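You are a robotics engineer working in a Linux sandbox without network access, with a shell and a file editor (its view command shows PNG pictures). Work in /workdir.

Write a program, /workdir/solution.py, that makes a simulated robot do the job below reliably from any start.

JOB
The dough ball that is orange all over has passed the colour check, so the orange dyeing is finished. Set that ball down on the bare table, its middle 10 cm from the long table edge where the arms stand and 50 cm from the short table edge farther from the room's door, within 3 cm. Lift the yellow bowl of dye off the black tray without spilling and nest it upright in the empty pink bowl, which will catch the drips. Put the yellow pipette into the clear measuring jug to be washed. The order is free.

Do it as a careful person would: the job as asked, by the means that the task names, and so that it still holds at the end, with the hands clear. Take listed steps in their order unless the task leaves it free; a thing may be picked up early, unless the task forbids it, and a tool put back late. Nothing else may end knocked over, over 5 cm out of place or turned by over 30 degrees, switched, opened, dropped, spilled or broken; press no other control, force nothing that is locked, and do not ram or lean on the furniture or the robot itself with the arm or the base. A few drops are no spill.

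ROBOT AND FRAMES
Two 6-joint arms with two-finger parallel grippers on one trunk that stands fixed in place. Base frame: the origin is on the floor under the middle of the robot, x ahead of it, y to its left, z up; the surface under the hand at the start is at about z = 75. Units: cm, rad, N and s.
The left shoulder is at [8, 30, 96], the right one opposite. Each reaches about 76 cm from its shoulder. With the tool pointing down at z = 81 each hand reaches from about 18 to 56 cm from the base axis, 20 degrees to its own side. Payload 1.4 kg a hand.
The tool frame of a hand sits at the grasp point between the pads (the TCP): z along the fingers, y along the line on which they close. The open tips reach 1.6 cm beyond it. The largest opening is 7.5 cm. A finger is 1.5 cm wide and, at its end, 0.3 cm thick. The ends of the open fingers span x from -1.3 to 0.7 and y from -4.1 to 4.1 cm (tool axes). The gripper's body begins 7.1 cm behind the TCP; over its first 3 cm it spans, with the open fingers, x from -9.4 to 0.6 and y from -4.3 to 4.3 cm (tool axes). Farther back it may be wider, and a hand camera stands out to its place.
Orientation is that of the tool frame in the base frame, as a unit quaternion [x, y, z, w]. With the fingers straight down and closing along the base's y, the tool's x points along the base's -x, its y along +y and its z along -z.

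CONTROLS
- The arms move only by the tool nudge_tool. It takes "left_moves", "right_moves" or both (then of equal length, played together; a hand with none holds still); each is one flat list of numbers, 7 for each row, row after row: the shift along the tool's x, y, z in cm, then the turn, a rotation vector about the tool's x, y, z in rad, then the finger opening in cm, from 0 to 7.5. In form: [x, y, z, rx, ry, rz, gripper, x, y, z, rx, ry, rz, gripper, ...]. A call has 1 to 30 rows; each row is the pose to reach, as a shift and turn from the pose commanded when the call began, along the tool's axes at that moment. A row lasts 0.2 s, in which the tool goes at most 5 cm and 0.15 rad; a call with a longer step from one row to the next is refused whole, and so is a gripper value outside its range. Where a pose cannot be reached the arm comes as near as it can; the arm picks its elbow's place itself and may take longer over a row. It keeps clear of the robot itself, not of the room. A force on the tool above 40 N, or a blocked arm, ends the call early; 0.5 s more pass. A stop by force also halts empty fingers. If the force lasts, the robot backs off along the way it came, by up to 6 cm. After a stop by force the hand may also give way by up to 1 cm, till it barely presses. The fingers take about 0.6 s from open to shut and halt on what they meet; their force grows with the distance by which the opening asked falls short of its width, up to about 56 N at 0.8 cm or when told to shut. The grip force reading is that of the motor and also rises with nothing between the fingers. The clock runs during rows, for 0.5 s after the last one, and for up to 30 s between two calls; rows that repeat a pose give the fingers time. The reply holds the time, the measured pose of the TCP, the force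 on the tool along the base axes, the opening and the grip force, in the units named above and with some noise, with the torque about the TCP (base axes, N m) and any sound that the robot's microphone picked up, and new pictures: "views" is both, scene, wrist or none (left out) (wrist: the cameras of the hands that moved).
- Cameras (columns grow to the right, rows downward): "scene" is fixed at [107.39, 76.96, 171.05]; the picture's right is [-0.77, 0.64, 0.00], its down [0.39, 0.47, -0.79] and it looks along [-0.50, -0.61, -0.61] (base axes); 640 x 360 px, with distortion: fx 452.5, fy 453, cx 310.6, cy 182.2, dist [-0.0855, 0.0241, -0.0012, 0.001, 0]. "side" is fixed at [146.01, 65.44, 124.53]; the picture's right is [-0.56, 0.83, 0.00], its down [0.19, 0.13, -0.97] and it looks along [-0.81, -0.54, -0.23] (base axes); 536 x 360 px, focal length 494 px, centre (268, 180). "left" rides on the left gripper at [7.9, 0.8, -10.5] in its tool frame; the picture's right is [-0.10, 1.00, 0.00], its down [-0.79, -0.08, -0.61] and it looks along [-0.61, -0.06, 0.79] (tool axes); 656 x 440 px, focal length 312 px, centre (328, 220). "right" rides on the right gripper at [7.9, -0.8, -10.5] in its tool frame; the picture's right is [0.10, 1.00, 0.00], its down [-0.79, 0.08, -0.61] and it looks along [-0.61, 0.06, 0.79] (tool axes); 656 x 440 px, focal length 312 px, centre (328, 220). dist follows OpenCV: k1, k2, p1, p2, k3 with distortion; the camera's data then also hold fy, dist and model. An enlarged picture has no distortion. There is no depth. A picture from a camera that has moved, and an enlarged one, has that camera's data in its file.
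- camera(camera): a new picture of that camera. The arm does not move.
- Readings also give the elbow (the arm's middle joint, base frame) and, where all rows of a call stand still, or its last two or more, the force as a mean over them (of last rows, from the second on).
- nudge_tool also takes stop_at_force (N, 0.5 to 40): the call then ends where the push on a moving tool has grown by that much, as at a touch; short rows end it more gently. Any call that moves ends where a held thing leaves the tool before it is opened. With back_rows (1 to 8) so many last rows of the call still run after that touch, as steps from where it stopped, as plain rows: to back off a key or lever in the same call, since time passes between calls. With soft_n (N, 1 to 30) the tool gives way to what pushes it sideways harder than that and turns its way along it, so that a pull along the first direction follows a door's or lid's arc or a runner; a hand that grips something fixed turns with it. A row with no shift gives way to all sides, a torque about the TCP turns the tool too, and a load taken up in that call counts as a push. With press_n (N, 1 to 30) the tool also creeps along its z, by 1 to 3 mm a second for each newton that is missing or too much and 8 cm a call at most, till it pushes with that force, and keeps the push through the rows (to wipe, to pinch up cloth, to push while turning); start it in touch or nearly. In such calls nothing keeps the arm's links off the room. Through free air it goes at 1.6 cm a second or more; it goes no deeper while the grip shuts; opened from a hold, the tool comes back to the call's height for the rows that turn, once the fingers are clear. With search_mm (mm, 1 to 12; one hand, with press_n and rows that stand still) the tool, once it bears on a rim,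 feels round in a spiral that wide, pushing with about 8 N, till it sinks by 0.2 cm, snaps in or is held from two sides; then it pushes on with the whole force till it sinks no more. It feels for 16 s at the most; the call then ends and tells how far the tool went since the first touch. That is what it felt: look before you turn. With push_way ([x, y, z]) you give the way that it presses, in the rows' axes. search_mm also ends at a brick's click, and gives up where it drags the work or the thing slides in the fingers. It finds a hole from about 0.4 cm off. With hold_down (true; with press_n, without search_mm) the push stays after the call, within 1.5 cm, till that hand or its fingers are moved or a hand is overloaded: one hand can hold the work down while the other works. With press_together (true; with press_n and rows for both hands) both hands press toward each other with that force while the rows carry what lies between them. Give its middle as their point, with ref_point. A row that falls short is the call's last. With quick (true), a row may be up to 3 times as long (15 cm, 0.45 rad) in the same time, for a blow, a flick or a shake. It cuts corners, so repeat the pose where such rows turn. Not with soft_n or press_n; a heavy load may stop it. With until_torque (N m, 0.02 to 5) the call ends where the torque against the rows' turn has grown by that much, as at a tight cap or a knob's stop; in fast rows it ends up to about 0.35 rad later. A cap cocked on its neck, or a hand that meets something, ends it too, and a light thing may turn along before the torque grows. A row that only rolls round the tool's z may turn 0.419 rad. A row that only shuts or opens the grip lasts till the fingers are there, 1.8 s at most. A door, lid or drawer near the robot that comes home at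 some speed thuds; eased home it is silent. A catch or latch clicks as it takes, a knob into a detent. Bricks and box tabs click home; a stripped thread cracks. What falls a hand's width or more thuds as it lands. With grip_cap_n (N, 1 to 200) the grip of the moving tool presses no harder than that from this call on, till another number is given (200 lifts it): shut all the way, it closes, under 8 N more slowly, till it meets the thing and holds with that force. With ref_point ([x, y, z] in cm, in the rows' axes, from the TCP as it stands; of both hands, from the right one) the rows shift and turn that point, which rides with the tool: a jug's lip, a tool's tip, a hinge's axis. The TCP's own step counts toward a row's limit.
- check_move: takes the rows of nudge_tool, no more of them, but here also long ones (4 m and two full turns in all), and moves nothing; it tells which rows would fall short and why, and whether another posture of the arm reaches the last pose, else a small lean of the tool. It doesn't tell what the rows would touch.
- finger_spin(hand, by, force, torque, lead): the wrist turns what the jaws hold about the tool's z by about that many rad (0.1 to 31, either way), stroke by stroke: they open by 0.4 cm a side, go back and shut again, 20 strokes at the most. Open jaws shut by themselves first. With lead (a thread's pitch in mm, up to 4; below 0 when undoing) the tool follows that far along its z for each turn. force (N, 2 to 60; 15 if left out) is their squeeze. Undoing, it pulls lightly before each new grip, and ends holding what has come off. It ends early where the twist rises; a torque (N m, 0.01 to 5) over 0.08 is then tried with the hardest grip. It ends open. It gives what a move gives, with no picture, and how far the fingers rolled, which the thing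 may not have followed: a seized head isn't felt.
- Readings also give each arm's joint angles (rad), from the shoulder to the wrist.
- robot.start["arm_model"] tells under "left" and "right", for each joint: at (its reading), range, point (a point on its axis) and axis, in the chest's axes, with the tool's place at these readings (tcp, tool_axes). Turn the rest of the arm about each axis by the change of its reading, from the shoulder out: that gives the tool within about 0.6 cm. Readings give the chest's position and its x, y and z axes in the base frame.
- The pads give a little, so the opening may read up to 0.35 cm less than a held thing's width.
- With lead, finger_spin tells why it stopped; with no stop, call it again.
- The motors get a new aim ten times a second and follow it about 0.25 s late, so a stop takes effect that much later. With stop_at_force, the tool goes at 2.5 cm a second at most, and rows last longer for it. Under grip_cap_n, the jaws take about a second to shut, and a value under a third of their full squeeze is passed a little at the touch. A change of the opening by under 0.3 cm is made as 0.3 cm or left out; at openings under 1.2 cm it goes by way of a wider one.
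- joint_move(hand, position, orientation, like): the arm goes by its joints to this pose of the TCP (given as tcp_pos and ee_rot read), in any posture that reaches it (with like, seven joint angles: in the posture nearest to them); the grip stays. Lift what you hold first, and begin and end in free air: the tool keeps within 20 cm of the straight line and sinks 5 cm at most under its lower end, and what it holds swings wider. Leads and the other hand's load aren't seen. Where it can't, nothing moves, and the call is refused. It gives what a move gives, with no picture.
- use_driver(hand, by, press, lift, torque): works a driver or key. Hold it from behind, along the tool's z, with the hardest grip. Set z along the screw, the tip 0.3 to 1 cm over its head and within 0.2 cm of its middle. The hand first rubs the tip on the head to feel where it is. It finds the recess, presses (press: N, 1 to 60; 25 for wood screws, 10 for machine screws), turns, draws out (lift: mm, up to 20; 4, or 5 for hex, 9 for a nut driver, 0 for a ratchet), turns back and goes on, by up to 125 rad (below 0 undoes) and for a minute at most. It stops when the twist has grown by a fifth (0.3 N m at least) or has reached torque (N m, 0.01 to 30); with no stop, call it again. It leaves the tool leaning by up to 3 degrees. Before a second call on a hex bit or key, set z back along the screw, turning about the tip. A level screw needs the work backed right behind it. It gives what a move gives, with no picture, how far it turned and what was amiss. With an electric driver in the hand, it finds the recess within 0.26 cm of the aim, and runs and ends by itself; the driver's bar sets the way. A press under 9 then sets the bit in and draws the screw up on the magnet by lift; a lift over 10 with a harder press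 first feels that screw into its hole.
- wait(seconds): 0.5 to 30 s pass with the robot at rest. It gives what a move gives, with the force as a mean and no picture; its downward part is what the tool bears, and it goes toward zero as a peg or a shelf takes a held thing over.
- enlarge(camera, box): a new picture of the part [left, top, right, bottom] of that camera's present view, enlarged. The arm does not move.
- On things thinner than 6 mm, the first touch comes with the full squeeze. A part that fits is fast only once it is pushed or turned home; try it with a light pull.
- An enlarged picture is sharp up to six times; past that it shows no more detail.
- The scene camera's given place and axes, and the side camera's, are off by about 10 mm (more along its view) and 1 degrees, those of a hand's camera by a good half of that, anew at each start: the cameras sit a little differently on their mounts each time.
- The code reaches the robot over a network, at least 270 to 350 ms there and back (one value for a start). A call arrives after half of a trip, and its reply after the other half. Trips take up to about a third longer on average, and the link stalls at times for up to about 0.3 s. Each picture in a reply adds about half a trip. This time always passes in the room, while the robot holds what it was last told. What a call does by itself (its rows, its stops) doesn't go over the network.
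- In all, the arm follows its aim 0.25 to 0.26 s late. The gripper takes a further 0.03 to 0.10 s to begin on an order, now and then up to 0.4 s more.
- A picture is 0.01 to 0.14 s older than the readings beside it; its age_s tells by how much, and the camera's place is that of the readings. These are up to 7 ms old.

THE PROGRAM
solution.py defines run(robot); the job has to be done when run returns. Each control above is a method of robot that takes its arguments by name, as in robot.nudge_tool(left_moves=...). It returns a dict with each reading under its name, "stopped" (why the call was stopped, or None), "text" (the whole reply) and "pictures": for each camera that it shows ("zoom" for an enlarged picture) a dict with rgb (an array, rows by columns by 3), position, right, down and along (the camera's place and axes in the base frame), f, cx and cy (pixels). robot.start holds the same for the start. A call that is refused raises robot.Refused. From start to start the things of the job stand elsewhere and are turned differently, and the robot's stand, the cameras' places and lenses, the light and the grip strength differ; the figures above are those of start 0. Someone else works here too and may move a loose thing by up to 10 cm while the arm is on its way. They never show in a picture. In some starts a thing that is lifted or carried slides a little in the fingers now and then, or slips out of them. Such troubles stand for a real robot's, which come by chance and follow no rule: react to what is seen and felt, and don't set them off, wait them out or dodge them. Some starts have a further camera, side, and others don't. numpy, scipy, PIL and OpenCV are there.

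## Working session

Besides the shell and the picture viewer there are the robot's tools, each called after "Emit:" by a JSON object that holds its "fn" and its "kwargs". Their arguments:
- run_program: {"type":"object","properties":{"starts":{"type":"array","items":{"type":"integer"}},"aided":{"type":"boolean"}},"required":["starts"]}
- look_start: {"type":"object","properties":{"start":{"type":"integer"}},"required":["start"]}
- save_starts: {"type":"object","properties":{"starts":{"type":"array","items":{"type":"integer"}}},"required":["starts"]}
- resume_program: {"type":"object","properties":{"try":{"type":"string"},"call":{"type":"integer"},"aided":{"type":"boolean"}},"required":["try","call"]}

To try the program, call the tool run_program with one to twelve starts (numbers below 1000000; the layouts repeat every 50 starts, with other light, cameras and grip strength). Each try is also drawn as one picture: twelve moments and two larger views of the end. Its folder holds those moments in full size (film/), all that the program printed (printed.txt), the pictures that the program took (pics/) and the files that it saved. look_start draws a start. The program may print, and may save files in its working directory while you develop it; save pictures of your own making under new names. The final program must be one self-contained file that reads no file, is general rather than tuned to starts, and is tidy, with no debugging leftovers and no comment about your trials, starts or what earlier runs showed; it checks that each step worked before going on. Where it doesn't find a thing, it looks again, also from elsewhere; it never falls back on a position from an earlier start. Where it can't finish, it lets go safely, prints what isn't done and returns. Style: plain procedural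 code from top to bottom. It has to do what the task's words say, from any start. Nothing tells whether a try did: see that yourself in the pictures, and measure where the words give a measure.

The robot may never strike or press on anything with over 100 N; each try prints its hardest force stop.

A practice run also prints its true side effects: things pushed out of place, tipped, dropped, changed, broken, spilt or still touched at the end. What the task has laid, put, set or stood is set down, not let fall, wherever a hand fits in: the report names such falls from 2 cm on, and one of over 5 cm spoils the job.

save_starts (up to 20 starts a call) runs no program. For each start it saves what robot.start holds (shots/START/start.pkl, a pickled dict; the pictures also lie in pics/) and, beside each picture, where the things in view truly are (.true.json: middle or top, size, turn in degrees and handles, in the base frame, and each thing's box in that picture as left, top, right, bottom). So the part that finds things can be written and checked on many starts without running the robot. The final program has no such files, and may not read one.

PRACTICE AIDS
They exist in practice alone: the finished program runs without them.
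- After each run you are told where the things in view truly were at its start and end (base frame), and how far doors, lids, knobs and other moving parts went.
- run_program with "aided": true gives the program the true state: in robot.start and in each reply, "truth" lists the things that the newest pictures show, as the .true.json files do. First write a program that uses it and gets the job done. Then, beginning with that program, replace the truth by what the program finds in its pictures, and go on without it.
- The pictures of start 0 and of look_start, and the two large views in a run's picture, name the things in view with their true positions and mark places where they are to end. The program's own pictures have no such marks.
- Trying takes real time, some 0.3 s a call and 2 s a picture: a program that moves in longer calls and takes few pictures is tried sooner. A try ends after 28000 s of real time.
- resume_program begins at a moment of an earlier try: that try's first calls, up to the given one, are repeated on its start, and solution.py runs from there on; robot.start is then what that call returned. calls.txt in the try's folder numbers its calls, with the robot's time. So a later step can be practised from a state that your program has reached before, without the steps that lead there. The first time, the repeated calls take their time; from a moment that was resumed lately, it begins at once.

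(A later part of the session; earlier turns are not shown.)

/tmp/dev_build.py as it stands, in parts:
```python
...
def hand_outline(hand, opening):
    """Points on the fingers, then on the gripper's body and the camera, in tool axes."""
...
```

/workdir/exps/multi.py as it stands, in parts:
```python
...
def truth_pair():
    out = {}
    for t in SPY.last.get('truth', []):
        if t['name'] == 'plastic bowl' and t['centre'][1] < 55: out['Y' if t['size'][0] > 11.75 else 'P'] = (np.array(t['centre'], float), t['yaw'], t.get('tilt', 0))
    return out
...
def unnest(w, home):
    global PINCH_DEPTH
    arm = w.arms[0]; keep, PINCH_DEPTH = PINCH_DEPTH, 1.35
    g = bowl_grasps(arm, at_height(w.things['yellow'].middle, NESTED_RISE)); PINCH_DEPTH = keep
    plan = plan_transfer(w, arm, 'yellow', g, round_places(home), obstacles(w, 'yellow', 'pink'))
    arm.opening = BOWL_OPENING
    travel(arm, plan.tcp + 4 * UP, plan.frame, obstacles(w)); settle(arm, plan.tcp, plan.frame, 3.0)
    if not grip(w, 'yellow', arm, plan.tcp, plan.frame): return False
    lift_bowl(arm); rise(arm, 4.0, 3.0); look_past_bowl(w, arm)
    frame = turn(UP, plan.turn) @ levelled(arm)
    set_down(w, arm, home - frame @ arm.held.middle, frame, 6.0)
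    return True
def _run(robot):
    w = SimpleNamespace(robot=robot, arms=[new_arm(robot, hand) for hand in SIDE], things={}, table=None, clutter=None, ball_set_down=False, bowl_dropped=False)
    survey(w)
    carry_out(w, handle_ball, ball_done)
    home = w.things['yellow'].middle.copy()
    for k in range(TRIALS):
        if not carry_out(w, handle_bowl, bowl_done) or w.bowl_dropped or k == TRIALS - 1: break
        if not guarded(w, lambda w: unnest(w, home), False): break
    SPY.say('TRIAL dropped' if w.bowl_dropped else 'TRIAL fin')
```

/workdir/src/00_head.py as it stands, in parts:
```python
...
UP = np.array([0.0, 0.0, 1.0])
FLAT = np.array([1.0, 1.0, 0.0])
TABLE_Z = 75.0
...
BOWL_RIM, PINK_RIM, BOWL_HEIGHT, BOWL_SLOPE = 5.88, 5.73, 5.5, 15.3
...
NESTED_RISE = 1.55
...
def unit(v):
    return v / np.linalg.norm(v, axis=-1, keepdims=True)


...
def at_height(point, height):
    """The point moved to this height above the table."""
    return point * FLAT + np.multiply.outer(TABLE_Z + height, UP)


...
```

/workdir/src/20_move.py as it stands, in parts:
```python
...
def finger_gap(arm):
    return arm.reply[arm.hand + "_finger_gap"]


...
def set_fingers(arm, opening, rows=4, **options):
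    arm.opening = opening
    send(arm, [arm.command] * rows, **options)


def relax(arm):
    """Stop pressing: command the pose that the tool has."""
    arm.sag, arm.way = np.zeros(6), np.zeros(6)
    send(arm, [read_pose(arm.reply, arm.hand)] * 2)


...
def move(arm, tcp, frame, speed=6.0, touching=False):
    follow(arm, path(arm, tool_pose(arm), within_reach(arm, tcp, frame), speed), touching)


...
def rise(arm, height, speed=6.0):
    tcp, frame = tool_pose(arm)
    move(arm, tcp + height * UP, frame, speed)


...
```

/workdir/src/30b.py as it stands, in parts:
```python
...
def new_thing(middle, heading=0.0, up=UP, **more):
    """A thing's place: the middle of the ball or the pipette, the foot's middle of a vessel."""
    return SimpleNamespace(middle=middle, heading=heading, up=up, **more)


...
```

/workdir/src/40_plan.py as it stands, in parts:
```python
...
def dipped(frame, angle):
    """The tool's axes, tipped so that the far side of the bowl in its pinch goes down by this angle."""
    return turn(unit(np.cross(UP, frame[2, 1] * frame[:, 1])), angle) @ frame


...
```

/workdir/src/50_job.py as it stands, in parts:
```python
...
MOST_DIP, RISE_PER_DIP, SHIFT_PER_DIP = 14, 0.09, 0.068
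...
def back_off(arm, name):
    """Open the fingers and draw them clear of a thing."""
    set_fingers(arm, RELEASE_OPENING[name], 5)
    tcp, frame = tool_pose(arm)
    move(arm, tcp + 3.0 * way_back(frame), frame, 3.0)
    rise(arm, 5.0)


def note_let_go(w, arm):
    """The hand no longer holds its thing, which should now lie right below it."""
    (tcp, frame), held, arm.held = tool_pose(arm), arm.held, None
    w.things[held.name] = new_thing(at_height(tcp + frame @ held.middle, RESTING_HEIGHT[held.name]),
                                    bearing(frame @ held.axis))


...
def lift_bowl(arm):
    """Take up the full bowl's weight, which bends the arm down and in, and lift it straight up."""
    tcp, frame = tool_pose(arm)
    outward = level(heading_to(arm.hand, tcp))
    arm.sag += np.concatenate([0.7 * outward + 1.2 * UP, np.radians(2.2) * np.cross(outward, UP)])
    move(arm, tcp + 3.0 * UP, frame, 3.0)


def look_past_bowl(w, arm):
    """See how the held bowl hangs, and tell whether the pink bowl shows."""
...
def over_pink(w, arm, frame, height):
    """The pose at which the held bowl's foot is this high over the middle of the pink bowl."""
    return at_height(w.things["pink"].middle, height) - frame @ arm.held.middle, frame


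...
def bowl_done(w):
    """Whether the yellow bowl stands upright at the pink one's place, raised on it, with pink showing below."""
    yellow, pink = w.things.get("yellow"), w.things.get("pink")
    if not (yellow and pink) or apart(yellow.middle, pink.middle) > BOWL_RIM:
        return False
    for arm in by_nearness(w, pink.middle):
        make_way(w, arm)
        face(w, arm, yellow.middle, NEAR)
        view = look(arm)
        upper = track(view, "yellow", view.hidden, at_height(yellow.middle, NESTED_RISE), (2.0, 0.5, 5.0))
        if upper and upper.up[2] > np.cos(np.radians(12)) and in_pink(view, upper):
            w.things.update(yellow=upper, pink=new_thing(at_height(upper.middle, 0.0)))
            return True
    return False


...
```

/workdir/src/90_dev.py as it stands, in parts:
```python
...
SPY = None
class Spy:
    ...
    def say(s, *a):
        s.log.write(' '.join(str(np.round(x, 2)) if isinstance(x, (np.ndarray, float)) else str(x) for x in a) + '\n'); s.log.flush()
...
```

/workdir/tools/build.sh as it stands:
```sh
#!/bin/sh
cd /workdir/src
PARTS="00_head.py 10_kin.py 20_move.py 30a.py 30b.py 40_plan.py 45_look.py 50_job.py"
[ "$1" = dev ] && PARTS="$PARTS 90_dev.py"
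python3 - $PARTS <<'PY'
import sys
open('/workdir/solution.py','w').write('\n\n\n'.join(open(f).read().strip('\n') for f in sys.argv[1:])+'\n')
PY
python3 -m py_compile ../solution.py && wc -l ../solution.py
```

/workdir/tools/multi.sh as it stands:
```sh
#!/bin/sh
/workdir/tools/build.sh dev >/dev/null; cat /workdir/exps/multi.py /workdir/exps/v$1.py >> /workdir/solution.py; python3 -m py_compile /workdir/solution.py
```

```bash
cd /workdir && cat > exps/rest.py <<'E'
def SEAT(w, arm, upright):
    inward = unit(upright[2, 1] * upright[:, 1] * FLAT)
    for dip in range(15):
        tcp, frame = over_pink(w, arm, dipped(upright, dip), NESTED_RISE + RISE_PER_DIP * dip)
        tcp -= 0.068 * dip * inward
        lack = TABLE_Z + BOWL_HEIGHT + 0.3 - (tcp + hand_outline(arm.hand, arm.held.gap)[:6] @ frame.T)[:, 2].min()
        if lack <= 0:
            break
    move(arm, tcp, frame, 2.0, touching=True)
    move(arm, tcp - 0.3 * UP - 0.6 * arm.sag[:3], Rotation.from_rotvec(-0.6 * arm.sag[3:]).as_matrix() @ frame, 1.5, touching=True)
    arm.held, arm.sag = None, np.zeros(6)
    w.things["yellow"] = new_thing(at_height(w.things["pink"].middle, NESTED_RISE))
    w.dip = dip
    return dip, lack, inward
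E
cat exps/rest.py > exps/vC.py; cat >> exps/vC.py <<'E'
def RELEASE(w, arm):
    set_fingers(arm, 0.0, 4, grip_cap_n=4.0)
    set_fingers(arm, finger_gap(arm) + 0.15, 2)
    set_fingers(arm, 3.0, 3)
E
python3 - <<'E'
s=open('/workdir/exps/multi.py').read()
s=s.replace("""    lift_bowl(arm); rise(arm, 4.0, 3.0); look_past_bowl(w, arm)
""","""    lift_bowl(arm)
    if truth_pair()['P'][0][2] > 78.5:
        SPY.say('TRIAL stuck'); P, R = arm.held.taken_at; move(arm, P - 0.3 * UP, R, 2.0, touching=True); relax(arm); note_let_go(w, arm); back_off(arm, 'yellow'); return False
    rise(arm, 4.0, 3.0); look_past_bowl(w, arm)
""").replace("    home = w.things","    home = w.things").replace("upper.up[2] > np.cos(np.radians(12))","True")
open('/workdir/exps/multi.py','w').write(s)
E
tools/multi.sh C
```

```text
(no output)
```

Emit:
{"fn": "run_program", "kwargs": {"starts": [68,75,79,56,85,83], "aided": true}}

```text
start 68: the program ran to its end; ended at 681 s after 253 calls; force stops 0; side effects: spilled 4 ml or g; pink bowl was pushed out of place; yellow bowl is still touched; something was spilt; picture: runs/038_start68/film.png
truly, at the start (base frame, cm): all-orange dough ball middle [68.0, 20.0, 77.7], turned 90.0 degrees; craft table middle [107.0, 20.0, 37.5], turned 90.0 degrees; plastic bowl middle [71.0, 9.0, 78.0], turned 90.0 degrees; plastic bowl middle [51.8, 26.4, 77.7], turned 83.0 degrees; yellow pipette middle [50.5, 10.7, 75.5], turned -77.0 degrees; measuring jug middle [70.5, -20.0, 82.2], turned 0.0 degrees; scrap of dried leaf middle [55.8, 18.2, 75.2], turned 90.0 degrees; dark dried chickpea middle [56.3, 9.8, 75.3], turned 90.0 degrees; dark dried chickpea middle [55.1, 7.9, 75.4], turned 90.0 degrees; yellow pipette bulb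 middle [52.1, 5.5, 75.7], slid to -0.0 (shut 0.0, open 0.6); steel mixing bowl middle [62.0, -54.0, 80.2], turned 90.0 degrees; dark dried chickpea middle [64.4, -4.1, 75.4], turned 90.0 degrees; orange-dotted dough ball middle [75.5, 22.0, 77.4], turned 90.0 degrees; dye bottle middle [52.5, 67.0, 80.8], turned 98.0 degrees; orange-flecked dough ball middle [77.5, 13.2, 77.4], turned 90.0 degrees; split dough ball middle [82.1, 28.1, 77.4], turned 90.0 degrees
truly, at the end (base frame, cm): all-orange dough ball middle [55.3, -22.2, 77.4], turned 74.0 degrees; craft table middle [107.0, 20.0, 37.5], turned 90.0 degrees; plastic bowl middle [68.8, 11.2, 84.0], turned 35.0 degrees; plastic bowl middle [54.3, 31.8, 77.7], turned 137.0 degrees; measuring jug middle [70.5, -20.0, 82.2], turned 0.0 degrees; scrap of dried leaf middle [55.8, 18.2, 75.2], turned 90.0 degrees; orange-dotted dough ball middle [75.5, 22.0, 77.4], turned 90.0 degrees; orange-flecked dough ball middle [77.5, 13.2, 77.4], turned 90.0 degrees; blue-patched dough ball middle [82.2, 14.9, 77.5], turned 90.0 degrees; dented dough ball middle [78.0, 2.1, 77.6], turned 90.0 degrees; split dough ball middle [82.1, 28.1, 77.4], turned 90.0 degrees; flat-sided dough ball middle [79.6, -3.5, 77.3], turned 90.0 degrees; plain dough ball middle [85.5, -3.2, 77.5], turned 90.0 degrees; blue-striped dough ball middle [92.6, 10.9, 77.5], turned 90.0 degrees; orange and pink dough ball middle [92.1, 31.9, 77.5], turned 90.0 degrees; speckled dough ball middle [96.9, 16.4, 77.5], turned 90.0 degrees
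truly, parts that move: yellow pipette bulb slides from 0 (shut) to 6 (open) mm: -0 at the start, -0 to -0 on the way, -0 at the end; red-stained pipette bulb slides from 0 (shut) to 6 (open) mm: -0 at the start, -0 to -0 on the way, -0 at the end; kitchen scale tare button slides from 0 (shut) to 2 (open) mm: -0 at the start, -0 to -0 on the way, -0 at the end
A move was cut short: row 2 steps farther than a row can; nothing moved
A move was cut short: row 1 steps farther than a row can; nothing moved
A move was cut short: row 1 steps farther than a row can; nothing moved
A move was cut short: row 1 steps farther than a row can; nothing moved

start 75: the program ran to its end; ended at 913 s after 328 calls; force stops 0; side effects: pink bowl was pushed out of place; something was spilt; picture: runs/038_start75/film.png
truly, at the start (base frame, cm): all-orange dough ball middle [68.0, 25.0, 77.7], turned 90.0 degrees; craft table middle [107.0, 25.0, 37.5], turned 90.0 degrees; plastic bowl middle [71.0, 14.0, 78.0], turned 90.0 degrees; plastic bowl middle [50.3, 34.5, 77.7], turned 113.0 degrees; yellow pipette middle [48.9, 3.2, 75.5], turned 134.0 degrees; measuring jug middle [70.5, -15.0, 82.2], turned 0.0 degrees; scrap of dried leaf middle [55.8, 23.2, 75.2], turned 90.0 degrees; dark dried chickpea middle [55.1, 12.9, 75.4], turned 90.0 degrees; yellow pipette bulb middle [44.9, 6.8, 75.7], slid to -0.0 (shut 0.0, open 0.6); steel mixing bowl middle [62.0, -49.0, 80.2], turned 90.0 degrees; orange-dotted dough ball middle [75.5, 27.0, 77.4], turned 90.0 degrees; dark dried chickpea middle [64.4, 0.9, 75.4], turned 90.0 degrees; orange-flecked dough ball middle [77.5, 18.2, 77.4], turned 90.0 degrees; split dough ball middle [82.1, 33.1, 77.4],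 turned 90.0 degrees; kitchen scale middle [82.0, -29.5, 75.9], turned 94.0 degrees
truly, at the end (base frame, cm): all-orange dough ball middle [55.0, -16.3, 77.4], turned 44.0 degrees; craft table middle [107.0, 25.0, 37.5], turned 90.0 degrees; plastic bowl middle [50.0, 29.6, 79.3], turned -42.0 degrees; plastic bowl middle [50.0, 29.6, 77.7], turned 78.0 degrees; yellow pipette middle [48.9, 3.2, 75.5], turned 134.0 degrees; measuring jug middle [70.5, -15.0, 82.2], turned 0.0 degrees; scrap of dried leaf middle [55.8, 23.2, 75.2], turned 90.0 degrees; dark dried chickpea middle [55.1, 12.9, 75.4], turned 90.0 degrees; yellow pipette bulb middle [44.9, 6.8, 75.7], slid to -0.0 (shut 0.0, open 0.6); orange-dotted dough ball middle [75.5, 27.0, 77.4], turned 90.0 degrees; orange-flecked dough ball middle [77.6, 18.2, 77.4], turned 90.0 degrees; dark dried chickpea middle [64.4, 0.9, 75.4], turned 90.0 degrees; steel mixing bowl middle [62.0, -49.0, 80.2], turned 90.0 degrees; split dough ball middle [82.1, 33.1, 77.4], turned 90.0 degrees; blue-patched dough ball middle [82.2, 19.9, 77.5], turned 90.0 degrees; dented dough ball middle [78.0, 7.1, 77.6], turned 90.0 degrees
truly, parts that move: yellow pipette bulb slides from 0 (shut) to 6 (open) mm: -0 at the start, -0 to -0 on the way, -0 at the end; red-stained pipette bulb slides from 0 (shut) to 6 (open) mm: -0 at the start, -0 to -0 on the way, -0 at the end; kitchen scale tare button slides from 0 (shut) to 2 (open) mm: -0 at the start, -0 to -0 on the way, -0 at the end

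start 79: the program ran to its end; ended at 676 s after 255 calls; force stops 0; side effects: spilled 7 ml or g; pink bowl was pushed out of place; something was spilt; picture: runs/038_start79/film.png
truly, at the start (base frame, cm): all-orange dough ball middle [58.0, 25.0, 77.7], turned 90.0 degrees; craft table middle [97.0, 25.0, 37.5], turned 90.0 degrees; plastic bowl middle [61.0, 14.0, 78.0], turned 90.0 degrees; plastic bowl middle [40.7, 36.3, 77.7], turned 9.0 degrees; yellow pipette middle [37.3, -8.3, 75.5], turned 88.0 degrees; measuring jug middle [60.5, -15.0, 82.2], turned 0.0 degrees; scrap of dried leaf middle [45.8, 23.2, 75.2], turned 90.0 degrees; dark dried chickpea middle [46.3, 14.8, 75.3], turned 90.0 degrees; dark dried chickpea middle [45.1, 12.9, 75.4], turned 90.0 degrees; steel mixing bowl middle [52.0, -49.0, 80.2], turned 90.0 degrees; orange-dotted dough ball middle [65.5, 27.0, 77.4], turned 90.0 degrees; orange-flecked dough ball middle [67.5, 18.2, 77.4], turned 90.0 degrees; split dough ball middle [72.1, 33.1, 77.4], turned 90.0 degrees; kitchen scale middle [72.0, -29.5, 75.9], turned 94.0 degrees; dark dried chickpea middle [54.4, 0.9, 75.4], turned 90.0 degrees; blue-patched dough ball middle [72.2, 19.9, 77.5], turned 90.0 degrees
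truly, at the end (base frame, cm): all-orange dough ball middle [45.8, -16.9, 77.4], turned 89.0 degrees; craft table middle [97.0, 25.0, 37.5], turned 90.0 degrees; plastic bowl middle [38.2, 39.4, 79.3], turned -10.0 degrees; plastic bowl middle [38.2, 39.4, 77.7], turned -130.0 degrees; yellow pipette middle [37.3, -8.3, 75.5], turned 88.0 degrees; measuring jug middle [60.5, -15.0, 82.2], turned 0.0 degrees; scrap of dried leaf middle [45.8, 23.2, 75.2], turned 90.0 degrees; steel mixing bowl middle [52.0, -49.0, 80.2], turned 90.0 degrees; dark dried chickpea middle [46.3, 14.8, 75.3], turned 90.0 degrees; dark dried chickpea middle [45.1, 12.9, 75.4], turned 90.0 degrees; lid middle [42.5, 72.0, 86.1], turned 98.0 degrees; dye bottle middle [42.5, 72.0, 80.8], turned 98.0 degrees; orange-dotted dough ball middle [65.5, 27.0, 77.4], turned 90.0 degrees; lid middle [43.7, 78.8, 86.1], turned 80.0 degrees; split dough ball middle [72.1, 33.1, 77.4], turned 90.0 degrees; dye bottle middle [43.7, 78.8, 80.8], turned 80.0 degrees
truly, parts that move: yellow pipette bulb slides from 0 (shut) to 6 (open) mm: -0 at the start, -0 to -0 on the way, -0 at the end; kitchen scale tare button slides from 0 (shut) to 2 (open) mm: -0 at the start, -0 to -0 on the way, -0 at the end; red-stained pipette bulb slides from 0 (shut) to 6 (open) mm: -0 at the start, -0 to -0 on the way, -0 at the end
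A move was cut short: stopped in row 7 (left hand): the held thing left the tool; the commanded pose is now the measured one

start 56: the program ran to its end; ended at 320 s after 109 calls; force stops 0; side effects: none; picture: runs/038_start56/film.png
truly, at the start (base frame, cm): all-orange dough ball middle [68.0, 20.0, 77.7], turned 90.0 degrees; craft table middle [107.0, 20.0, 37.5], turned 90.0 degrees; plastic bowl middle [71.0, 9.0, 78.0], turned 90.0 degrees; plastic bowl middle [50.8, 32.9, 77.7], turned 112.0 degrees; yellow pipette middle [50.3, 3.6, 75.5], turned 88.0 degrees; measuring jug middle [70.5, -20.0, 82.2], turned 0.0 degrees; scrap of dried leaf middle [55.8, 18.2, 75.2], turned 90.0 degrees; yellow pipette bulb middle [50.1, 9.0, 75.7], slid to -0.0 (shut 0.0, open 0.6); dark dried chickpea middle [55.1, 7.9, 75.4], turned 90.0 degrees; steel mixing bowl middle [62.0, -54.0, 80.2], turned 90.0 degrees; dark dried chickpea middle [64.4, -4.1, 75.4], turned 90.0 degrees; orange-dotted dough ball middle [75.5, 22.0, 77.4], turned 90.0 degrees; lid middle [52.5, 67.0, 86.1], turned 98.0 degrees; dye bottle middle [52.5, 67.0, 80.8], turned 98.0 degrees; orange-flecked dough ball middle [77.5, 13.2, 77.4], turned 90.0 degrees; split dough ball middle [82.1, 28.1, 77.4], turned 90.0 degrees
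truly, at the end (base frame, cm): all-orange dough ball middle [54.9, -21.9, 77.4], turned 76.0 degrees; craft table middle [107.0, 20.0, 37.5], turned 90.0 degrees; plastic bowl middle [50.5, 32.8, 79.3], turned 96.0 degrees; plastic bowl middle [50.5, 32.8, 77.7], turned 116.0 degrees; yellow pipette middle [50.3, 3.6, 75.5], turned 88.0 degrees; measuring jug middle [70.5, -20.0, 82.2], turned 1.0 degrees; scrap of dried leaf middle [55.8, 18.2, 75.2], turned 90.0 degrees; dark dried chickpea middle [55.1, 7.9, 75.4], turned 90.0 degrees; orange-dotted dough ball middle [75.5, 22.0, 77.4], turned 90.0 degrees; lid middle [52.5, 67.0, 86.1], turned 98.0 degrees; dye bottle middle [52.5, 67.0, 80.8], turned 98.0 degrees; steel mixing bowl middle [62.0, -54.0, 80.2], turned 90.0 degrees; split dough ball middle [82.1, 28.1, 77.4], turned 90.0 degrees; orange-flecked dough ball middle [77.5, 13.2, 77.4], turned 90.0 degrees; lid middle [53.7, 73.8, 86.1], turned 80.0 degrees; dye bottle middle [53.7, 73.8, 80.8], turned 80.0 degrees
truly, parts that move: yellow pipette bulb slides from 0 (shut) to 6 (open) mm: -0 at the start, -0 to -0 on the way, -0 at the end; red-stained pipette bulb slides from 0 (shut) to 6 (open) mm: -0 at the start, -0 to -0 on the way, -0 at the end; kitchen scale tare button slides from 0 (shut) to 2 (open) mm: -0 at the start, -0 to -0 on the way, -0 at the end

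start 85: the program ran to its end; ended at 1061 s after 391 calls; force stops 0; side effects: spilled 13 ml or g; pink bowl was pushed out of place; something was spilt; picture: runs/038_start85/film.png
truly, at the start (base frame, cm): all-orange dough ball middle [63.0, 15.0, 77.7], turned 90.0 degrees; craft table middle [102.0, 15.0, 37.5], turned 90.0 degrees; plastic bowl middle [66.0, 4.0, 78.0], turned 90.0 degrees; plastic bowl middle [47.3, 23.0, 77.7], turned -92.0 degrees; yellow pipette middle [43.9, -5.3, 75.5], turned 114.0 degrees; measuring jug middle [65.5, -25.0, 82.2], turned 0.0 degrees; scrap of dried leaf middle [50.8, 13.2, 75.2], turned 90.0 degrees; dark dried chickpea middle [51.3, 4.8, 75.3], turned 90.0 degrees; dark dried chickpea middle [59.4, -9.1, 75.4], turned 90.0 degrees; dark dried chickpea middle [50.1, 2.9, 75.4], turned 90.0 degrees; yellow pipette bulb middle [41.4, -0.5, 75.7], slid to -0.0 (shut 0.0, open 0.6); lid middle [47.5, 62.0, 86.1], turned 98.0 degrees; dye bottle middle [47.5, 62.0, 80.8], turned 98.0 degrees; steel mixing bowl middle [57.0, -59.0, 80.2], turned 90.0 degrees; orange-dotted dough ball middle [70.5, 17.0, 77.4], turned 90.0 degrees; split dough ball middle [77.1, 23.1, 77.4], turned 90.0 degrees
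truly, at the end (base frame, cm): all-orange dough ball middle [50.7, -26.8, 77.4], turned 74.0 degrees; craft table middle [102.0, 15.0, 37.5], turned 90.0 degrees; plastic bowl middle [45.6, 26.4, 79.3], turned -44.0 degrees; plastic bowl middle [45.6, 26.4, 77.7], turned 36.0 degrees; yellow pipette middle [43.9, -5.3, 75.5], turned 114.0 degrees; measuring jug middle [65.5, -25.0, 82.2], turned 0.0 degrees; scrap of dried leaf middle [50.8, 13.2, 75.2], turned 90.0 degrees; lid middle [47.5, 62.0, 86.1], turned 98.0 degrees; orange-dotted dough ball middle [70.5, 17.0, 77.4], turned 90.0 degrees; dye bottle middle [47.5, 62.0, 80.8], turned 98.0 degrees; steel mixing bowl middle [57.0, -59.0, 80.2], turned 90.0 degrees; split dough ball middle [77.1, 23.1, 77.4], turned 90.0 degrees; orange-flecked dough ball middle [72.7, 8.3, 77.4], turned 88.0 degrees; lid middle [48.7, 68.8, 86.1], turned 80.0 degrees; dye bottle middle [48.7, 68.8, 80.8], turned 80.0 degrees; dark dried chickpea middle [59.4, -9.1, 75.4], turned 90.0 degrees
truly, parts that move: yellow pipette bulb slides from 0 (shut) to 6 (open) mm: -0 at the start, -0 to -0 on the way, -0 at the end; red-stained pipette bulb slides from 0 (shut) to 6 (open) mm: -0 at the start, -0 to -0 on the way, -0 at the end
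A move was cut short: row 1 steps farther than a row can; nothing moved
A move was cut short: row 1 steps farther than a row can; nothing moved
A move was cut short: row 2 steps farther than a row can; nothing moved

start 83: the program ran to its end; ended at 319 s after 109 calls; force stops 0; side effects: none; picture: runs/038_start83/film.png
truly, at the start (base frame, cm): all-orange dough ball middle [63.0, 20.0, 77.7], turned 90.0 degrees; craft table middle [102.0, 20.0, 37.5], turned 90.0 degrees; plastic bowl middle [66.0, 9.0, 78.0], turned 90.0 degrees; plastic bowl middle [45.7, 28.2, 77.7], turned -68.0 degrees; yellow pipette middle [46.0, -8.1, 75.5], turned 110.0 degrees; measuring jug middle [65.5, -20.0, 82.2], turned 0.0 degrees; scrap of dried leaf middle [50.8, 18.2, 75.2], turned 90.0 degrees; dark dried chickpea middle [51.3, 9.8, 75.3], turned 90.0 degrees; dark dried chickpea middle [50.1, 7.9, 75.4], turned 90.0 degrees; yellow pipette bulb middle [43.8, -3.1, 75.7], slid to -0.0 (shut 0.0, open 0.6); steel mixing bowl middle [57.0, -54.0, 80.2], turned 90.0 degrees; orange-dotted dough ball middle [70.5, 22.0, 77.4], turned 90.0 degrees; dark dried chickpea middle [59.4, -4.1, 75.4], turned 90.0 degrees; lid middle [47.5, 67.0, 86.1], turned 98.0 degrees; dye bottle middle [47.5, 67.0, 80.8], turned 98.0 degrees; orange-flecked dough ball middle [72.5, 13.2, 77.4], turned 90.0 degrees
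truly, at the end (base frame, cm): all-orange dough ball middle [50.9, -22.1, 77.4], turned 68.0 degrees; craft table middle [102.0, 20.0, 37.5], turned 90.0 degrees; plastic bowl middle [46.4, 27.2, 79.3], turned 88.0 degrees; plastic bowl middle [46.4, 27.2, 77.7], turned -72.0 degrees; yellow pipette middle [46.0, -8.1, 75.5], turned 110.0 degrees; measuring jug middle [65.5, -20.0, 82.2], turned 0.0 degrees; scrap of dried leaf middle [50.8, 18.2, 75.2], turned 90.0 degrees; dark dried chickpea middle [50.1, 7.9, 75.4], turned 90.0 degrees; yellow pipette bulb middle [43.8, -3.1, 75.7], slid to -0.0 (shut 0.0, open 0.6); orange-dotted dough ball middle [70.5, 22.0, 77.4], turned 90.0 degrees; steel mixing bowl middle [57.0, -54.0, 80.2], turned 90.0 degrees; orange-flecked dough ball middle [72.5, 13.2, 77.4], turned 90.0 degrees; dark dried chickpea middle [59.4, -4.1, 75.4], turned 90.0 degrees; split dough ball middle [77.1, 28.1, 77.4], turned 90.0 degrees; blue-patched dough ball middle [77.2, 14.9, 77.5], turned 90.0 degrees; lid middle [47.5, 67.0, 86.1], turned 98.0 degrees
truly, parts that move: yellow pipette bulb slides from 0 (shut) to 6 (open) mm: -0 at the start, -0 to -0 on the way, -0 at the end; kitchen scale tare button slides from 0 (shut) to 2 (open) mm: -0 at the start, -0 to -0 on the way, -0 at the end; red-stained pipette bulb slides from 0 (shut) to 6 (open) mm: -0 at the start, -0 to -0 on the way, -0 at the end
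```

```bash
cd /workdir && for r in runs/038*; do echo $r; grep TRIAL $r/log.txt; done; python3 tools/bowl.py 038 | grep -o "|dn[^u]*|up" | cut -c1-200 | head -30
```

```text
runs/038_start56
TRIAL dip 11 lack -0.1 off -0.2 -0.0 z 80.5 t 12 Pt 0 pre 0.1 -0.2 shift 0.0 0.0 yaw 0 end 80.4 12
TRIAL stuck
TRIAL fin
runs/038_start68
TRIAL dip 13 lack -0.1 off -0.2 -0.0 z 80.4 t 13 Pt 0 pre 0.0 -0.4 shift 0.0 0.1 yaw 2 end 80.4 13
TRIAL dip 13 lack -0.1 off -0.2 0.1 z 80.5 t 13 Pt 0 pre 0.6 0.6 shift 0.0 0.0 yaw -1 end 80.4 13
TRIAL dip 13 lack -0.1 off -0.2 0.0 z 80.5 t 12 Pt 0 pre 0.6 0.5 shift 0.1 0.0 yaw 0 end 80.5 12
TRIAL fin
runs/038_start75
TRIAL dip 12 lack -0.0 off -0.2 0.1 z 80.5 t 13 Pt 0 pre 0.1 -0.3 shift -0.0 0.2 yaw 1 end 79.3 0
TRIAL dip 13 lack -0.1 off -0.2 0.1 z 80.6 t 13 Pt 0 pre -0.1 -0.2 shift 0.0 0.0 yaw 1 end 80.6 13
TRIAL dip 13 lack -0.0 off -0.3 0.2 z 80.6 t 14 Pt 0 pre 0.1 0.0 shift -0.1 0.1 yaw 0 end 80.6 14
TRIAL dip 13 lack -0.1 off -0.2 -0.0 z 80.5 t 14 Pt 0 pre 0.0 -0.3 shift 0.2 0.0 yaw 5 end 79.9 7
TRIAL stuck
TRIAL fin
runs/038_start79
TRIAL dip 11 lack -0.2 off -0.1 -0.1 z 80.3 t 11 Pt 0 pre 0.0 -0.1 shift 0.0 0.0 yaw 2 end 80.3 11
TRIAL dip 14 lack 0.2 off -0.3 -0.0 z 80.6 t 14 Pt 0 pre 0.0 0.0 shift 0.1 -0.1 yaw -1 end 79.3 0
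TRIAL dip 13 lack -0.1 off -0.1 -0.0 z 80.5 t 12 Pt 0 pre 0.0 0.0 shift 0.1 0.1 yaw 0 end 80.5 12
TRIAL dip 14 lack 0.1 off -0.1 -0.1 z 80.5 t 14 Pt 0 pre 0.1 -0.1 shift 0.7 0.2 yaw 0 end 79.3 0
TRIAL dropped
runs/038_start83
TRIAL dip 12 lack -0.0 off -0.2 -0.1 z 80.4 t 13 Pt 0 pre 0.1 -0.3 shift 1.0 0.5 yaw -1 end 79.3 0
TRIAL stuck
TRIAL fin
runs/038_start85
TRIAL dip 13 lack -0.0 off -0.2 0.1 z 80.4 t 13 Pt 0 pre 0.2 -0.2 shift 0.0 0.1 yaw 0 end 80.4 13
TRIAL dip 14 lack 0.4 off -0.2 -0.2 z 80.8 t 15 Pt 0 pre 0.0 0.0 shift 2.0 1.3 yaw 0 end 79.3 0
TRIAL dip 13 lack -0.2 off -0.3 0.1 z 80.4 t 11 Pt 1 pre 1.0 0.5 shift -1.4 0.1 yaw 6 end 79.3 0
TRIAL fin
|dn Y(0.1 z82.4 t2) Y(0.0 z80.8 t12) Y(0.1 z80.5 t12) |open |back |up
|dn Y(0.4 z82.7 t1) Y(0.2 z81.1 t13) Y(0.3 z80.4 t13) P(0.4 z77.8) |open |back |up
|dn Y(0.4 z82.5 t1) Y(0.1 z80.9 t14) Y(0.5 z80.5 t13) P(0.8 z77.7) |open |back |up
|dn Y(0.2 z82.5 t1) Y(0.1 z80.9 t13) Y(0.5 z80.5 t12) P(0.8 z77.7) |open |back |up
|dn Y(0.4 z82.6 t1) Y(0.1 z81.1 t12) Y(0.2 z80.5 t13) P(0.4 z77.7) Y(0.2 z80.3 t11) Y(0.1 z79.3) |open |back |up
|dn Y(0.5 z82.5 t1) Y(0.2 z80.9 t13) Y(0.0 z80.6 t13) |open |back |up
|dn Y(0.4 z82.5 t1) Y(0.3 z80.9 t14) Y(0.1 z80.6 t14) |open |back |up
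|dn Y(0.4 z82.5 t1) Y(0.4 z81.2 t14) Y(0.3 z80.5 t14) P(0.3 y+4 z77.7) Y(0.3 z80.1 t9) |open |back |up
|dn Y(0.4 z82.8 t1) Y(0.1 z81.1 t10) Y(0.3 z80.3 t11) |open |back |up
|dn Y(0.5 z82.5 t1) Y(0.1 z81.2 t13) Y(0.2 z80.6 t14) Y(0.3 z80.2 t9) Y(0.1 z79.3) |open |back |up
|dn Y(0.4 z82.7 t1) Y(0.1 z81.2 t12) Y(0.2 z80.5 t12) |open |back |up
|dn Y(0.2 z82.3 t1) Y(0.1 z80.8 t13) Y(0.1 z80.5 t14) Y(1.0 y-5 z79.8 t5) P(0.8 z77.8 t1) Y(0.1 z79.3) |open |back |up
|dn Y(0.0 z82.4 t2) Y(0.3 z81.2 t12) Y(0.4 z80.4 t13) P(0.4 z77.7) Y(1.3 z79.3) P(1.1 z77.7) |open |back |up
|dn Y(0.4 z82.1 t1) Y(0.1 z80.7 t13) Y(0.2 z80.4 t13) P(0.3 z77.8) |open |back |up
|dn Y(0.5 z82.3 t1) Y(0.2 z81.0 t14) Y(2.1 y+4 z80.0 t8) P(1.8 z77.8 t1) Y(0.6 z79.3) P(0.6 z77.7) |open |back |up
|dn Y(0.2 z81.0 t1) Y(0.9 z80.6 t12) P(0.3 z78.1 t7) Y(0.6 z80.5 t10) P(0.4 z78.0 t5) Y(0.9 z80.5 t10) P(0.9 z78.0 t5) |open Y(0.8 z80.5 t9) P(0.8 z78.0 t4) Y(- z79.3) P(- z77.7) Y(0.5 z79.6 t3) P(0.5
```

```bash
cd /workdir && grep -B22 "shift 2.0 1.3" runs/038_start85/log.txt | cut -c1-170 | sed 's/_run>handle_bowl>nest_bowl>//'; tail -14 runs/038_start68/log.txt | cut -c1-170; grep -n -i "refus" runs/038_start68/calls.txt runs/038_start85/calls.txt | head
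```

```text
   HELD [ 1.97 -4.08  3.79] foot [48.04 21.01 83.09] tilt [0.02 2.15]
181 510.9 l move 13 [46.3 25.2 83. ] D29.2 t35 r-30 F [0 0 0] gap 0.41 50.2  
      TRUE yellow [48.2 21.  82.3] 39.0 1
         miss [-0.1 -0.   0.2] 0.5 sag [ 0.9 -0.1  1.3]
182 517.8 l let_bowl_in>SEAT>move 30 [46.4 25.2 82.9] D31.9 t33 r-28 F [-4  2 -2] gap 0.41 49.8  
      TRUE yellow [48.1 21.2 81. ] 38.0 14
183 519.2 l let_bowl_in>SEAT>move 3 [46.4 25.2 82.9] D31.9 t33 r-28 F [-4  2 -2] gap 0.41 49.9  
         miss [0.  0.  0.4] 0.8 sag [ 0.9 -0.1  1.3]
184 522.3 l let_bowl_in>SEAT>move 11 [46.2 25.2 82.6] D31.7 t34 r-28 F [-3  1  3] gap 0.41 50.2  
         miss [ 0.4 -0.   1.2] 1.8 sag [ 0.9 -0.1  1.3]
185 523.9 l let_bowl_in>RELEASE>set_fingers 4 [46.3 25.2 82.6] D31.7 t34 r-28 F [-4  2  3] gap 0.45 7.9  
186 525.8 l let_bowl_in>RELEASE>set_fingers 2 [47.6 24.6 83.3] D32.0 t36 r-29 F [ 4 -3  2] gap 0.67 0.7  
      TRUE yellow [49.9 20.2 80. ] 42.0 8
      TRUE pink [49.9 20.2 77.8] 22.0 1
187 527.6 l let_bowl_in>RELEASE>set_fingers 3 [48.  24.2 83.8] D31.9 t37 r-30 F [-1 -1  1] gap 3.01 0.0  ["left hand out of reach, approached a
      TRUE yellow [50.2 19.7 79.3] 41.0 
      TRUE pink [50.2 19.7 77.7] 21.0 
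188 529.5 l let_bowl_in>back_off>set_fingers 5 [48.  24.2 83.8] D31.9 t37 r-30 F [-1  0  1] gap 3.01 0.1  
189 532.5 l let_bowl_in>back_off>move 11 [45.7 24.6 85. ] D30.3 t37 r-29 F [ 2  0 -3] gap 3.01 0.0  
         miss [-1.5  0.6 -1.6] 0.8 sag [ 0.9 -0.4  1. ]
190 535.4 l let_bowl_in>back_off>rise>move 10 [44.9 24.6 89.4] D31.6 t37 r-30 F [ 1  0 -2] gap 3.01 0.1  
         miss [-0.7  0.  -0.6] 0.2 sag [ 1.3 -0.4  1.3]
TRIAL dip 14 lack 0.4 off -0.2 -0.2 z 80.8 t 15 Pt 0 pre 0.0 0.0 shift 2.0 1.3 yaw 0 end 79.3 0
      TRUE yellow [68.9 11.2 84. ] 35.0 1
243 666.5 l _run><lambda>>unnest>set_down>travel 11 [65.1 15.7 86.6] D49.9 t36 r-48 F [-1  0 -1] gap 0.31 55.0  ['left hand out of reach, approached as far as the arm can
         miss [-1.8  1.8  3. ] 3.4 sag [ 1.1 -0.6 -0.5]
244 667.5 l _run><lambda>>unnest>set_down>settle>settle>move 14 [65.1 15.7 86.6] D49.9 t36 r-48 F [-1  0 -2] gap 0.31 55.5  ['left hand out of reach, approached as far as
         miss [-1.8  1.8  4.8] 3.4 sag [ 2.  -1.7 -2. ]
245 668.8 l _run><lambda>>unnest>set_down>settle>settle 5 [65.1 15.7 86.6] D49.9 t36 r-48 F [-1  1 -1] gap 0.31 55.5  ['left hand out of reach, approached as far as the a
246 670.1 l _run><lambda>>unnest>set_down>settle>settle 5 [65.1 15.7 86.6] D49.9 t36 r-48 F [-1  0 -1] gap 0.31 55.2  ['left hand out of reach, approached as far as the a
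247 671.4 l _run><lambda>>unnest>set_down>settle>settle 5 [65.1 15.7 86.6] D49.9 t36 r-48 F [ 0  0 -1] gap 0.31 55.4  ['left hand out of reach, approached as far as the a
         settled [-1.8   1.75  4.75] 3.4 at [65.23 15.44 87.26]
248 672.8 r _run>free_hands>make_way>park>travel 29 [35.3  8.2 99.4] D49.7 t21 r-3 F [-2 -2 -1] gap 7.5 0.0  ['right hand out of reach, approached as far as the arm can: 
         miss [ 5.1 46.9  0.4] 73.0 sag [-2.  -2.  -0.2]
249 680.0 r _run>free_hands>make_way>park>travel 29 [ 28.4 -41.3  98.8] D36.2 t8 r-5 F [-2  3 -2] gap 7.5 0.0  
         miss [-2.  -2.  -0.1] 5.3 sag [-0.8 -0.8 -0.2]
TRIAL fin
```

```bash
cd /workdir && grep -h "out of reach" runs/038_start85/log.txt runs/038_start68/log.txt | cut -c1-600 | sed 's/_run>//' | awk 'NR<=2 || NR==8 || NR==12'; grep -c "out of reach" runs/032*/log.txt runs/028*/log.txt | tr '\n' ' '; sed -n '/^23[5-9] /,/^243 /p' runs/038_start68/log.txt | cut -c1-170
```

```text
187 527.6 l handle_bowl>nest_bowl>let_bowl_in>RELEASE>set_fingers 3 [48.  24.2 83.8] D31.9 t37 r-30 F [-1 -1  1] gap 3.01 0.0  ["left hand out of reach, approached as far as the arm can: row 1 (row 1: the arm can't take that pose from this posture; short by 0.0 cm and 0.07 rad)"]
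210 586.1 l <lambda>>unnest>set_down>back_off>set_fingers 5 [61.8  7.7 81.9] D46.0 t34 r103 F [0 0 0] gap 3.0 0.1  ["left hand out of reach, approached as far as the arm can: row 1 (row 1: the arm can't take that pose from this posture; short by 0.0 cm and 0.07 rad)"]
114 331.5 l <lambda>>unnest>set_down>settle>settle 5 [66.2 15.2 85.1] D50.1 t37 r-42 F [-2  1 -1] gap 0.4 55.2  ['left hand out of reach, approached as far as the arm can: row 3 (row 3: the arm would meet the other arm; short by 0.5 cm and 0.017 rad)']
174 490.1 l <lambda>>unnest>set_down>travel 11 [66.3 15.2 86.6] D49.9 t40 r-41 F [-8  3 -3] gap 0.25 54.4  ['left hand out of reach, approached as far as the arm can: row 2 (row 2: the arm would meet the other arm; short by 0.7 cm and 0.017 rad)']
runs/032_start56/log.txt:0 runs/032_start57/log.txt:0 runs/032_start68/log.txt:0 runs/032_start71/log.txt:0 runs/032_start72/log.txt:0 runs/032_start75/log.txt:0 runs/032_start79/log.txt:0 runs/032_start82/log.txt:0 runs/032_start83/log.txt:0 runs/032_start84/log.txt:0 runs/032_start85/log.txt:0 runs/032_start88/log.txt:0 runs/028_start18/log.txt:0 runs/028_start21/log.txt:0 runs/028_start22/log.txt:0 runs/028_start25/log.txt:0 runs/028_start29/log.txt:0 runs/028_start32/log.txt:0 runs/028_start33/log.txt:0 runs/028_start34/log.txt:0 runs/028_start35/log.txt:0 runs/028_start38/log.txt:0 runs/028_start6/log.txt:0 runs/028_start7/log.txt:0 235 644.6 l _run><lambda>>unnest>grip>set_fingers 1 [48.5 32.6 81.4] D32.4 t41 r-78 F [ 1 -1 -2] gap 1.8 0.1  
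236 646.2 l _run><lambda>>unnest>grip>set_fingers 1 [48.6 32.5 81.4] D32.4 t41 r-78 F [ 2 -1 -2] gap 1.49 0.0  
237 648.0 l _run><lambda>>unnest>grip>set_fingers 1 [48.7 32.5 81.6] D32.4 t41 r-78 F [ 6 -2 -2] gap 0.65 0.1  
      TRUE yellow [54.6 32.2 79.5] 81.0 
      TRUE pink [54.6 32.2 77.7] 138.0 
238 650.7 l _run><lambda>>unnest>grip>set_fingers 8 [48.5 32.4 81.5] D32.4 t41 r-78 F [-1  1  0] gap 0.31 55.3  
      TRUE yellow [54.5 31.8 79.8] 77.0 5
      TRUE pink [54.5 31.8 77.8] 137.0 
239 653.7 l _run><lambda>>unnest>lift_bowl>move 11 [48.1 32.5 84.7] D33.1 t41 r-78 F [ 1  0 -4] gap 0.31 55.1  
      TRUE yellow [54.1 31.9 82.9] 77.0 4
         miss [-0.4  0.   0.2] 0.5 sag [-0.2  0.5  1.3]
240 657.4 l _run><lambda>>unnest>rise>move 14 [47.8 32.6 88.8] D34.5 t40 r-78 F [ 0  0 -4] gap 0.31 55.6  
      TRUE yellow [53.7 32.  86.9] 77.0 4
         miss [-0.3  0.1  0.1] 0.4 sag [0.  0.5 1.3]
241 None camera left _run><lambda>>unnest>look_past_bowl
   SEEN pink middle=[54.29 31.74 74.95] cover=0.28 fill=0.99 score=0.28
   HELD [ 3.84 -3.9   6.28] foot [54.02 31.98 83.98] tilt [-3.74 -2.92]
242 665.4 l _run><lambda>>unnest>set_down>travel 30 [65.1 15.7 86.7] D49.9 t36 r-48 F [ 8 -2 -2] gap 0.31 54.9  ['left hand out of reach, approached as far as the arm can
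      TRUE yellow [68.9 11.2 84. ] 35.0 1
243 666.5 l _run><lambda>>unnest>set_down>travel 11 [65.1 15.7 86.6] D49.9 t36 r-48 F [-1  0 -1] gap 0.31 55.0  ['left hand out of reach, approached as far as the arm can
```

```bash
cd /workdir && sed -n '/^205 /,/^213 /p' runs/038_start85/log.txt | cut -c1-150| sed 's/_run>//;s/<lambda>>unnest>//'; grep -h "RELEASE>set_fingers\|SEAT>move" runs/038_start{85,83,79}/log.txt | awk '{print $1,$4,$6,$7,$8,$10,$13,$14,$15,$16,$17,$18,$19}' | sed 's/_run>handle_bowl>nest_bowl>let_bowl_in>//' | head -48
```

```text
205 576.3 l set_down>travel 30 [61.1  8.4 85.3] D48.1 t29 r104 F [ 0 -1  0] gap 0.5 50.1  
      TRUE yellow [65.   4.9 81.1] 7.0 3
206 578.2 l set_down>travel 5 [61.3  8.4 83.6] D47.9 t29 r104 F [ 0 -1 -1] gap 0.5 50.3  
      TRUE yellow [65.1  4.9 79.5] 7.0 3
         miss [-0.4  0.6 -1.5] 1.3 sag [ 2.  -1.2  2. ]
207 580.1 l set_down>settle>settle 5 [61.5  7.6 83.1] D48.0 t29 r103 F [-12   9  -1] gap 0.5 49.5  
      TRUE yellow [65.6  4.4 79.1] 7.0 2
         settled [-0.1  -0.1  -0.11] 0.3 at [61.62  8.18 82.31]
208 582.8 l set_down>move 9 [62.1  7.6 81.9] D47.5 t32 r103 F [-2  0  3] gap 0.5 49.9  
      TRUE yellow [66.2  4.  78.3] 7.0 3
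         miss [ 0.4 -0.3  0.2] 2.8 sag [ 2.  -1.2  2. ]
209 584.0 l set_down>relax 2 [61.7  7.8 81.8] D46.0 t34 r103 F [ 5 -4  2] gap 0.5 49.7  
210 586.1 l set_down>back_off>set_fingers 5 [61.8  7.7 81.9] D46.0 t34 r103 F [0 0 0] gap 3.0 0.1  ["left hand out of reach, appr
      TRUE yellow [66.2  4.1 78. ] 9.0 
211 589.2 l set_down>back_off>move 11 [59.5  8.7 82.3] D43.8 t34 r103 F [ 4 -2 -3] gap 3.0 0.1  
      TRUE yellow [64.9  4.5 78. ] 6.0 
         miss [-1.5  1.1 -2.5] 0.7 sag [ 0.9 -0.7  1.5]
212 592.0 l set_down>back_off>rise>move 10 [58.9  8.9 86.4] D44.0 t34 r102 F [ 0  0 -2] gap 3.0 0.0  
         miss [-0.5  0.2 -0.9] 0.5 sag [ 1.2 -0.8  2. ]
   BOWL_DONE False
213 598.9 l handle_bowl>look_for>face>travel 30 [39.2 20.5 94.8] D37.7 t17 r11 F [ 4 -2  1] gap 7.49 0.1  
86 SEAT>move [45.5 27.2 83.3] t43 [-6 2 -1] gap 0.56 49.6 
87 SEAT>move [45.5 27.2 83.3] t43 [-3 2 -1] gap 0.56 50.0 
88 SEAT>move [45.6 27.1 82.9] t43 [-1 1 2] gap 0.56 49.8 
89 RELEASE>set_fingers [45.6 27.2 82.9] t43 [-2 1 1] gap 0.62 7.9 
90 RELEASE>set_fingers [45.7 27.1 83. D26.7 F [-4 1 1] gap 0.83 0.0
91 RELEASE>set_fingers [45.7 27.1 83. D26.7 F [-3 1 1] gap 3.02 0.1
182 SEAT>move [46.4 25.2 82.9] t33 [-4 2 -2] gap 0.41 49.8 
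183 SEAT>move [46.4 25.2 82.9] t33 [-4 2 -2] gap 0.41 49.9 
184 SEAT>move [46.2 25.2 82.6] t34 [-3 1 3] gap 0.41 50.2 
185 RELEASE>set_fingers [46.3 25.2 82.6] t34 [-4 2 3] gap 0.45 7.9 
186 RELEASE>set_fingers [47.6 24.6 83.3] t36 [ 4 -3 2] gap 0.67 0.7
187 RELEASE>set_fingers [48. 24.2 83.8] t37 [-1 -1 1] gap 3.01 0.0 ["left
236 SEAT>move [48.3 22.6 82.9] t36 [-5 1 2] gap 0.45 50.3 
237 SEAT>move [48.3 23. 82.5] t37 [-1 0 8] gap 0.45 50.4 
238 RELEASE>set_fingers [48.3 23. 82.5] t37 [-4 0 7] gap 0.5 6.6 
239 RELEASE>set_fingers [48.4 23.2 82.6] t37 [-3 0 7] gap 0.71 0.9 
240 RELEASE>set_fingers [48.6 23.1 82.6] t38 [-1 0 5] gap 3.02 0.0 
293 SEAT>move [45.2 27. 82.8] t35 [-3 1 0] gap 0.38 49.6 
294 SEAT>move [45.2 27. 82.8] t35 [-4 1 0] gap 0.38 49.6 
295 SEAT>move [45.4 27.4 82.6] t37 [-2 -2 6] gap 0.38 50.4 
296 RELEASE>set_fingers [45.4 27.4 82.6] t37 [-2 -1 6] gap 0.43 7.0 
297 RELEASE>set_fingers [45.6 27.8 82.6] t37 [-1 0 4] gap 0.57 0.4 
298 RELEASE>set_fingers [44.7 28. 81.8] t35 [ 0 -1 3] gap 2.98 0.1
351 SEAT>move [45.3 27.1 82.8] t34 [-4 1 0] gap 0.45 49.9 
352 SEAT>move [45.3 27.1 82.8] t34 [-4 1 1] gap 0.45 49.9 
353 SEAT>move [45.7 27.5 82.5] t36 [ 0 -1 5] gap 0.43 50.3
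354 RELEASE>set_fingers [45.7 27.5 82.5] t36 [-1 0 4] gap 0.49 7.6 
355 RELEASE>set_fingers [45.7 27.6 82.5] t36 [ 1 -1 5] gap 0.69 0.0
356 RELEASE>set_fingers [45.8 27.6 82.5] t36 [-1 -1 4] gap 2.98 0.0 
85 SEAT>move [42.4 31.7 82.6] t29 [-4 0 -2] gap 0.45 51.4 
86 SEAT>move [42.2 31.6 81.9] t29 [-3 0 1] gap 0.45 51.0 
87 RELEASE>set_fingers [42.2 31.6 81.9] t29 [-3 0 1] gap 0.49 8.1 
88 RELEASE>set_fingers [42.7 31.6 82.1] t30 [-1 0 2] gap 0.69 0.0 
89 RELEASE>set_fingers [42.7 31.6 82.1] t30 [-1 0 2] gap 2.98 0.0 
75 SEAT>move [37.1 39.5 83.3] t8 [-2 0 -1] gap 0.49 58.4 
76 SEAT>move [37.1 39.5 83.3] t8 [-2 0 -2] gap 0.49 58.1 
77 SEAT>move [36.8 39.5 82.6] t8 [0 0 0] gap 0.49 57.8 
78 RELEASE>set_fingers [36.8 39.5 82.6] t8 [0 1 1] gap 0.54 5.9 
79 RELEASE>set_fingers [36.8 39.5 82.6] t8 [0 0 1] gap 0.7 0.0 
80 RELEASE>set_fingers [36.8 39.5 82.6] t8 [1 0 1] gap 3.0 0.0 
126 SEAT>move [36.6 40.4 82.8] t11 [-3 -1 -1] gap 0.49 57.3 
127 SEAT>move [36.6 40.4 82.8] t11 [-2 -1 -2] gap 0.49 58.0 
128 SEAT>move [36.4 40.4 82.2] t10 [-2 1 2] gap 0.49 58.0 
129 RELEASE>set_fingers [36.4 40.4 82.2] t10 [-2 -1 2] gap 0.54 5.9 
130 RELEASE>set_fingers [36.5 40.5 82.3] t11 [-1 0 0] gap 0.73 2.9 
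131 RELEASE>set_fingers [36.5 40.5 82.3] t11 [2 0 1] gap 3.05 0.0 
180 SEAT>move [36.4 40.2 83.2] t6 [-6 -3 -2] gap 0.59 58.4 
181 SEAT>move [36.4 40.2 83.2] t6 [-4 -1 -1] gap 0.59 58.3 
```

```bash
cd /workdir && cat > solution.py <<'E'
import numpy as np
def show(r):
    print(r.get('time'), r['left_tcp_pos'], r['left_joint angles'], r['left_force'], r['left_torque'], r['left_finger_gap'], r['left_grasp_force'], [(t['centre'], t['tilt']) for t in r['truth'] if t['name']=='plastic bowl' and t['centre'][1]<55], [l for l in r['text'].split('\n') if not l.startswith(('time','left_','right_','chest'))])
def run(robot):
    show(robot.start)
    show(robot.nudge_tool(left_moves=[0,0,0,0,0,0,0.6]*2))
    show(robot.wait(seconds=1))
    show(robot.nudge_tool(left_moves=[0,0,0,0,0,0,3.0]*3))
    show(robot.wait(seconds=1))
    show(robot.nudge_tool(left_moves=[0,0,0,0,0,0,3.0]*3))
    show(robot.nudge_tool(left_moves=[0,0,-0.1,0,0,0,3.0]*3))
E
```

```text
(no output)
```

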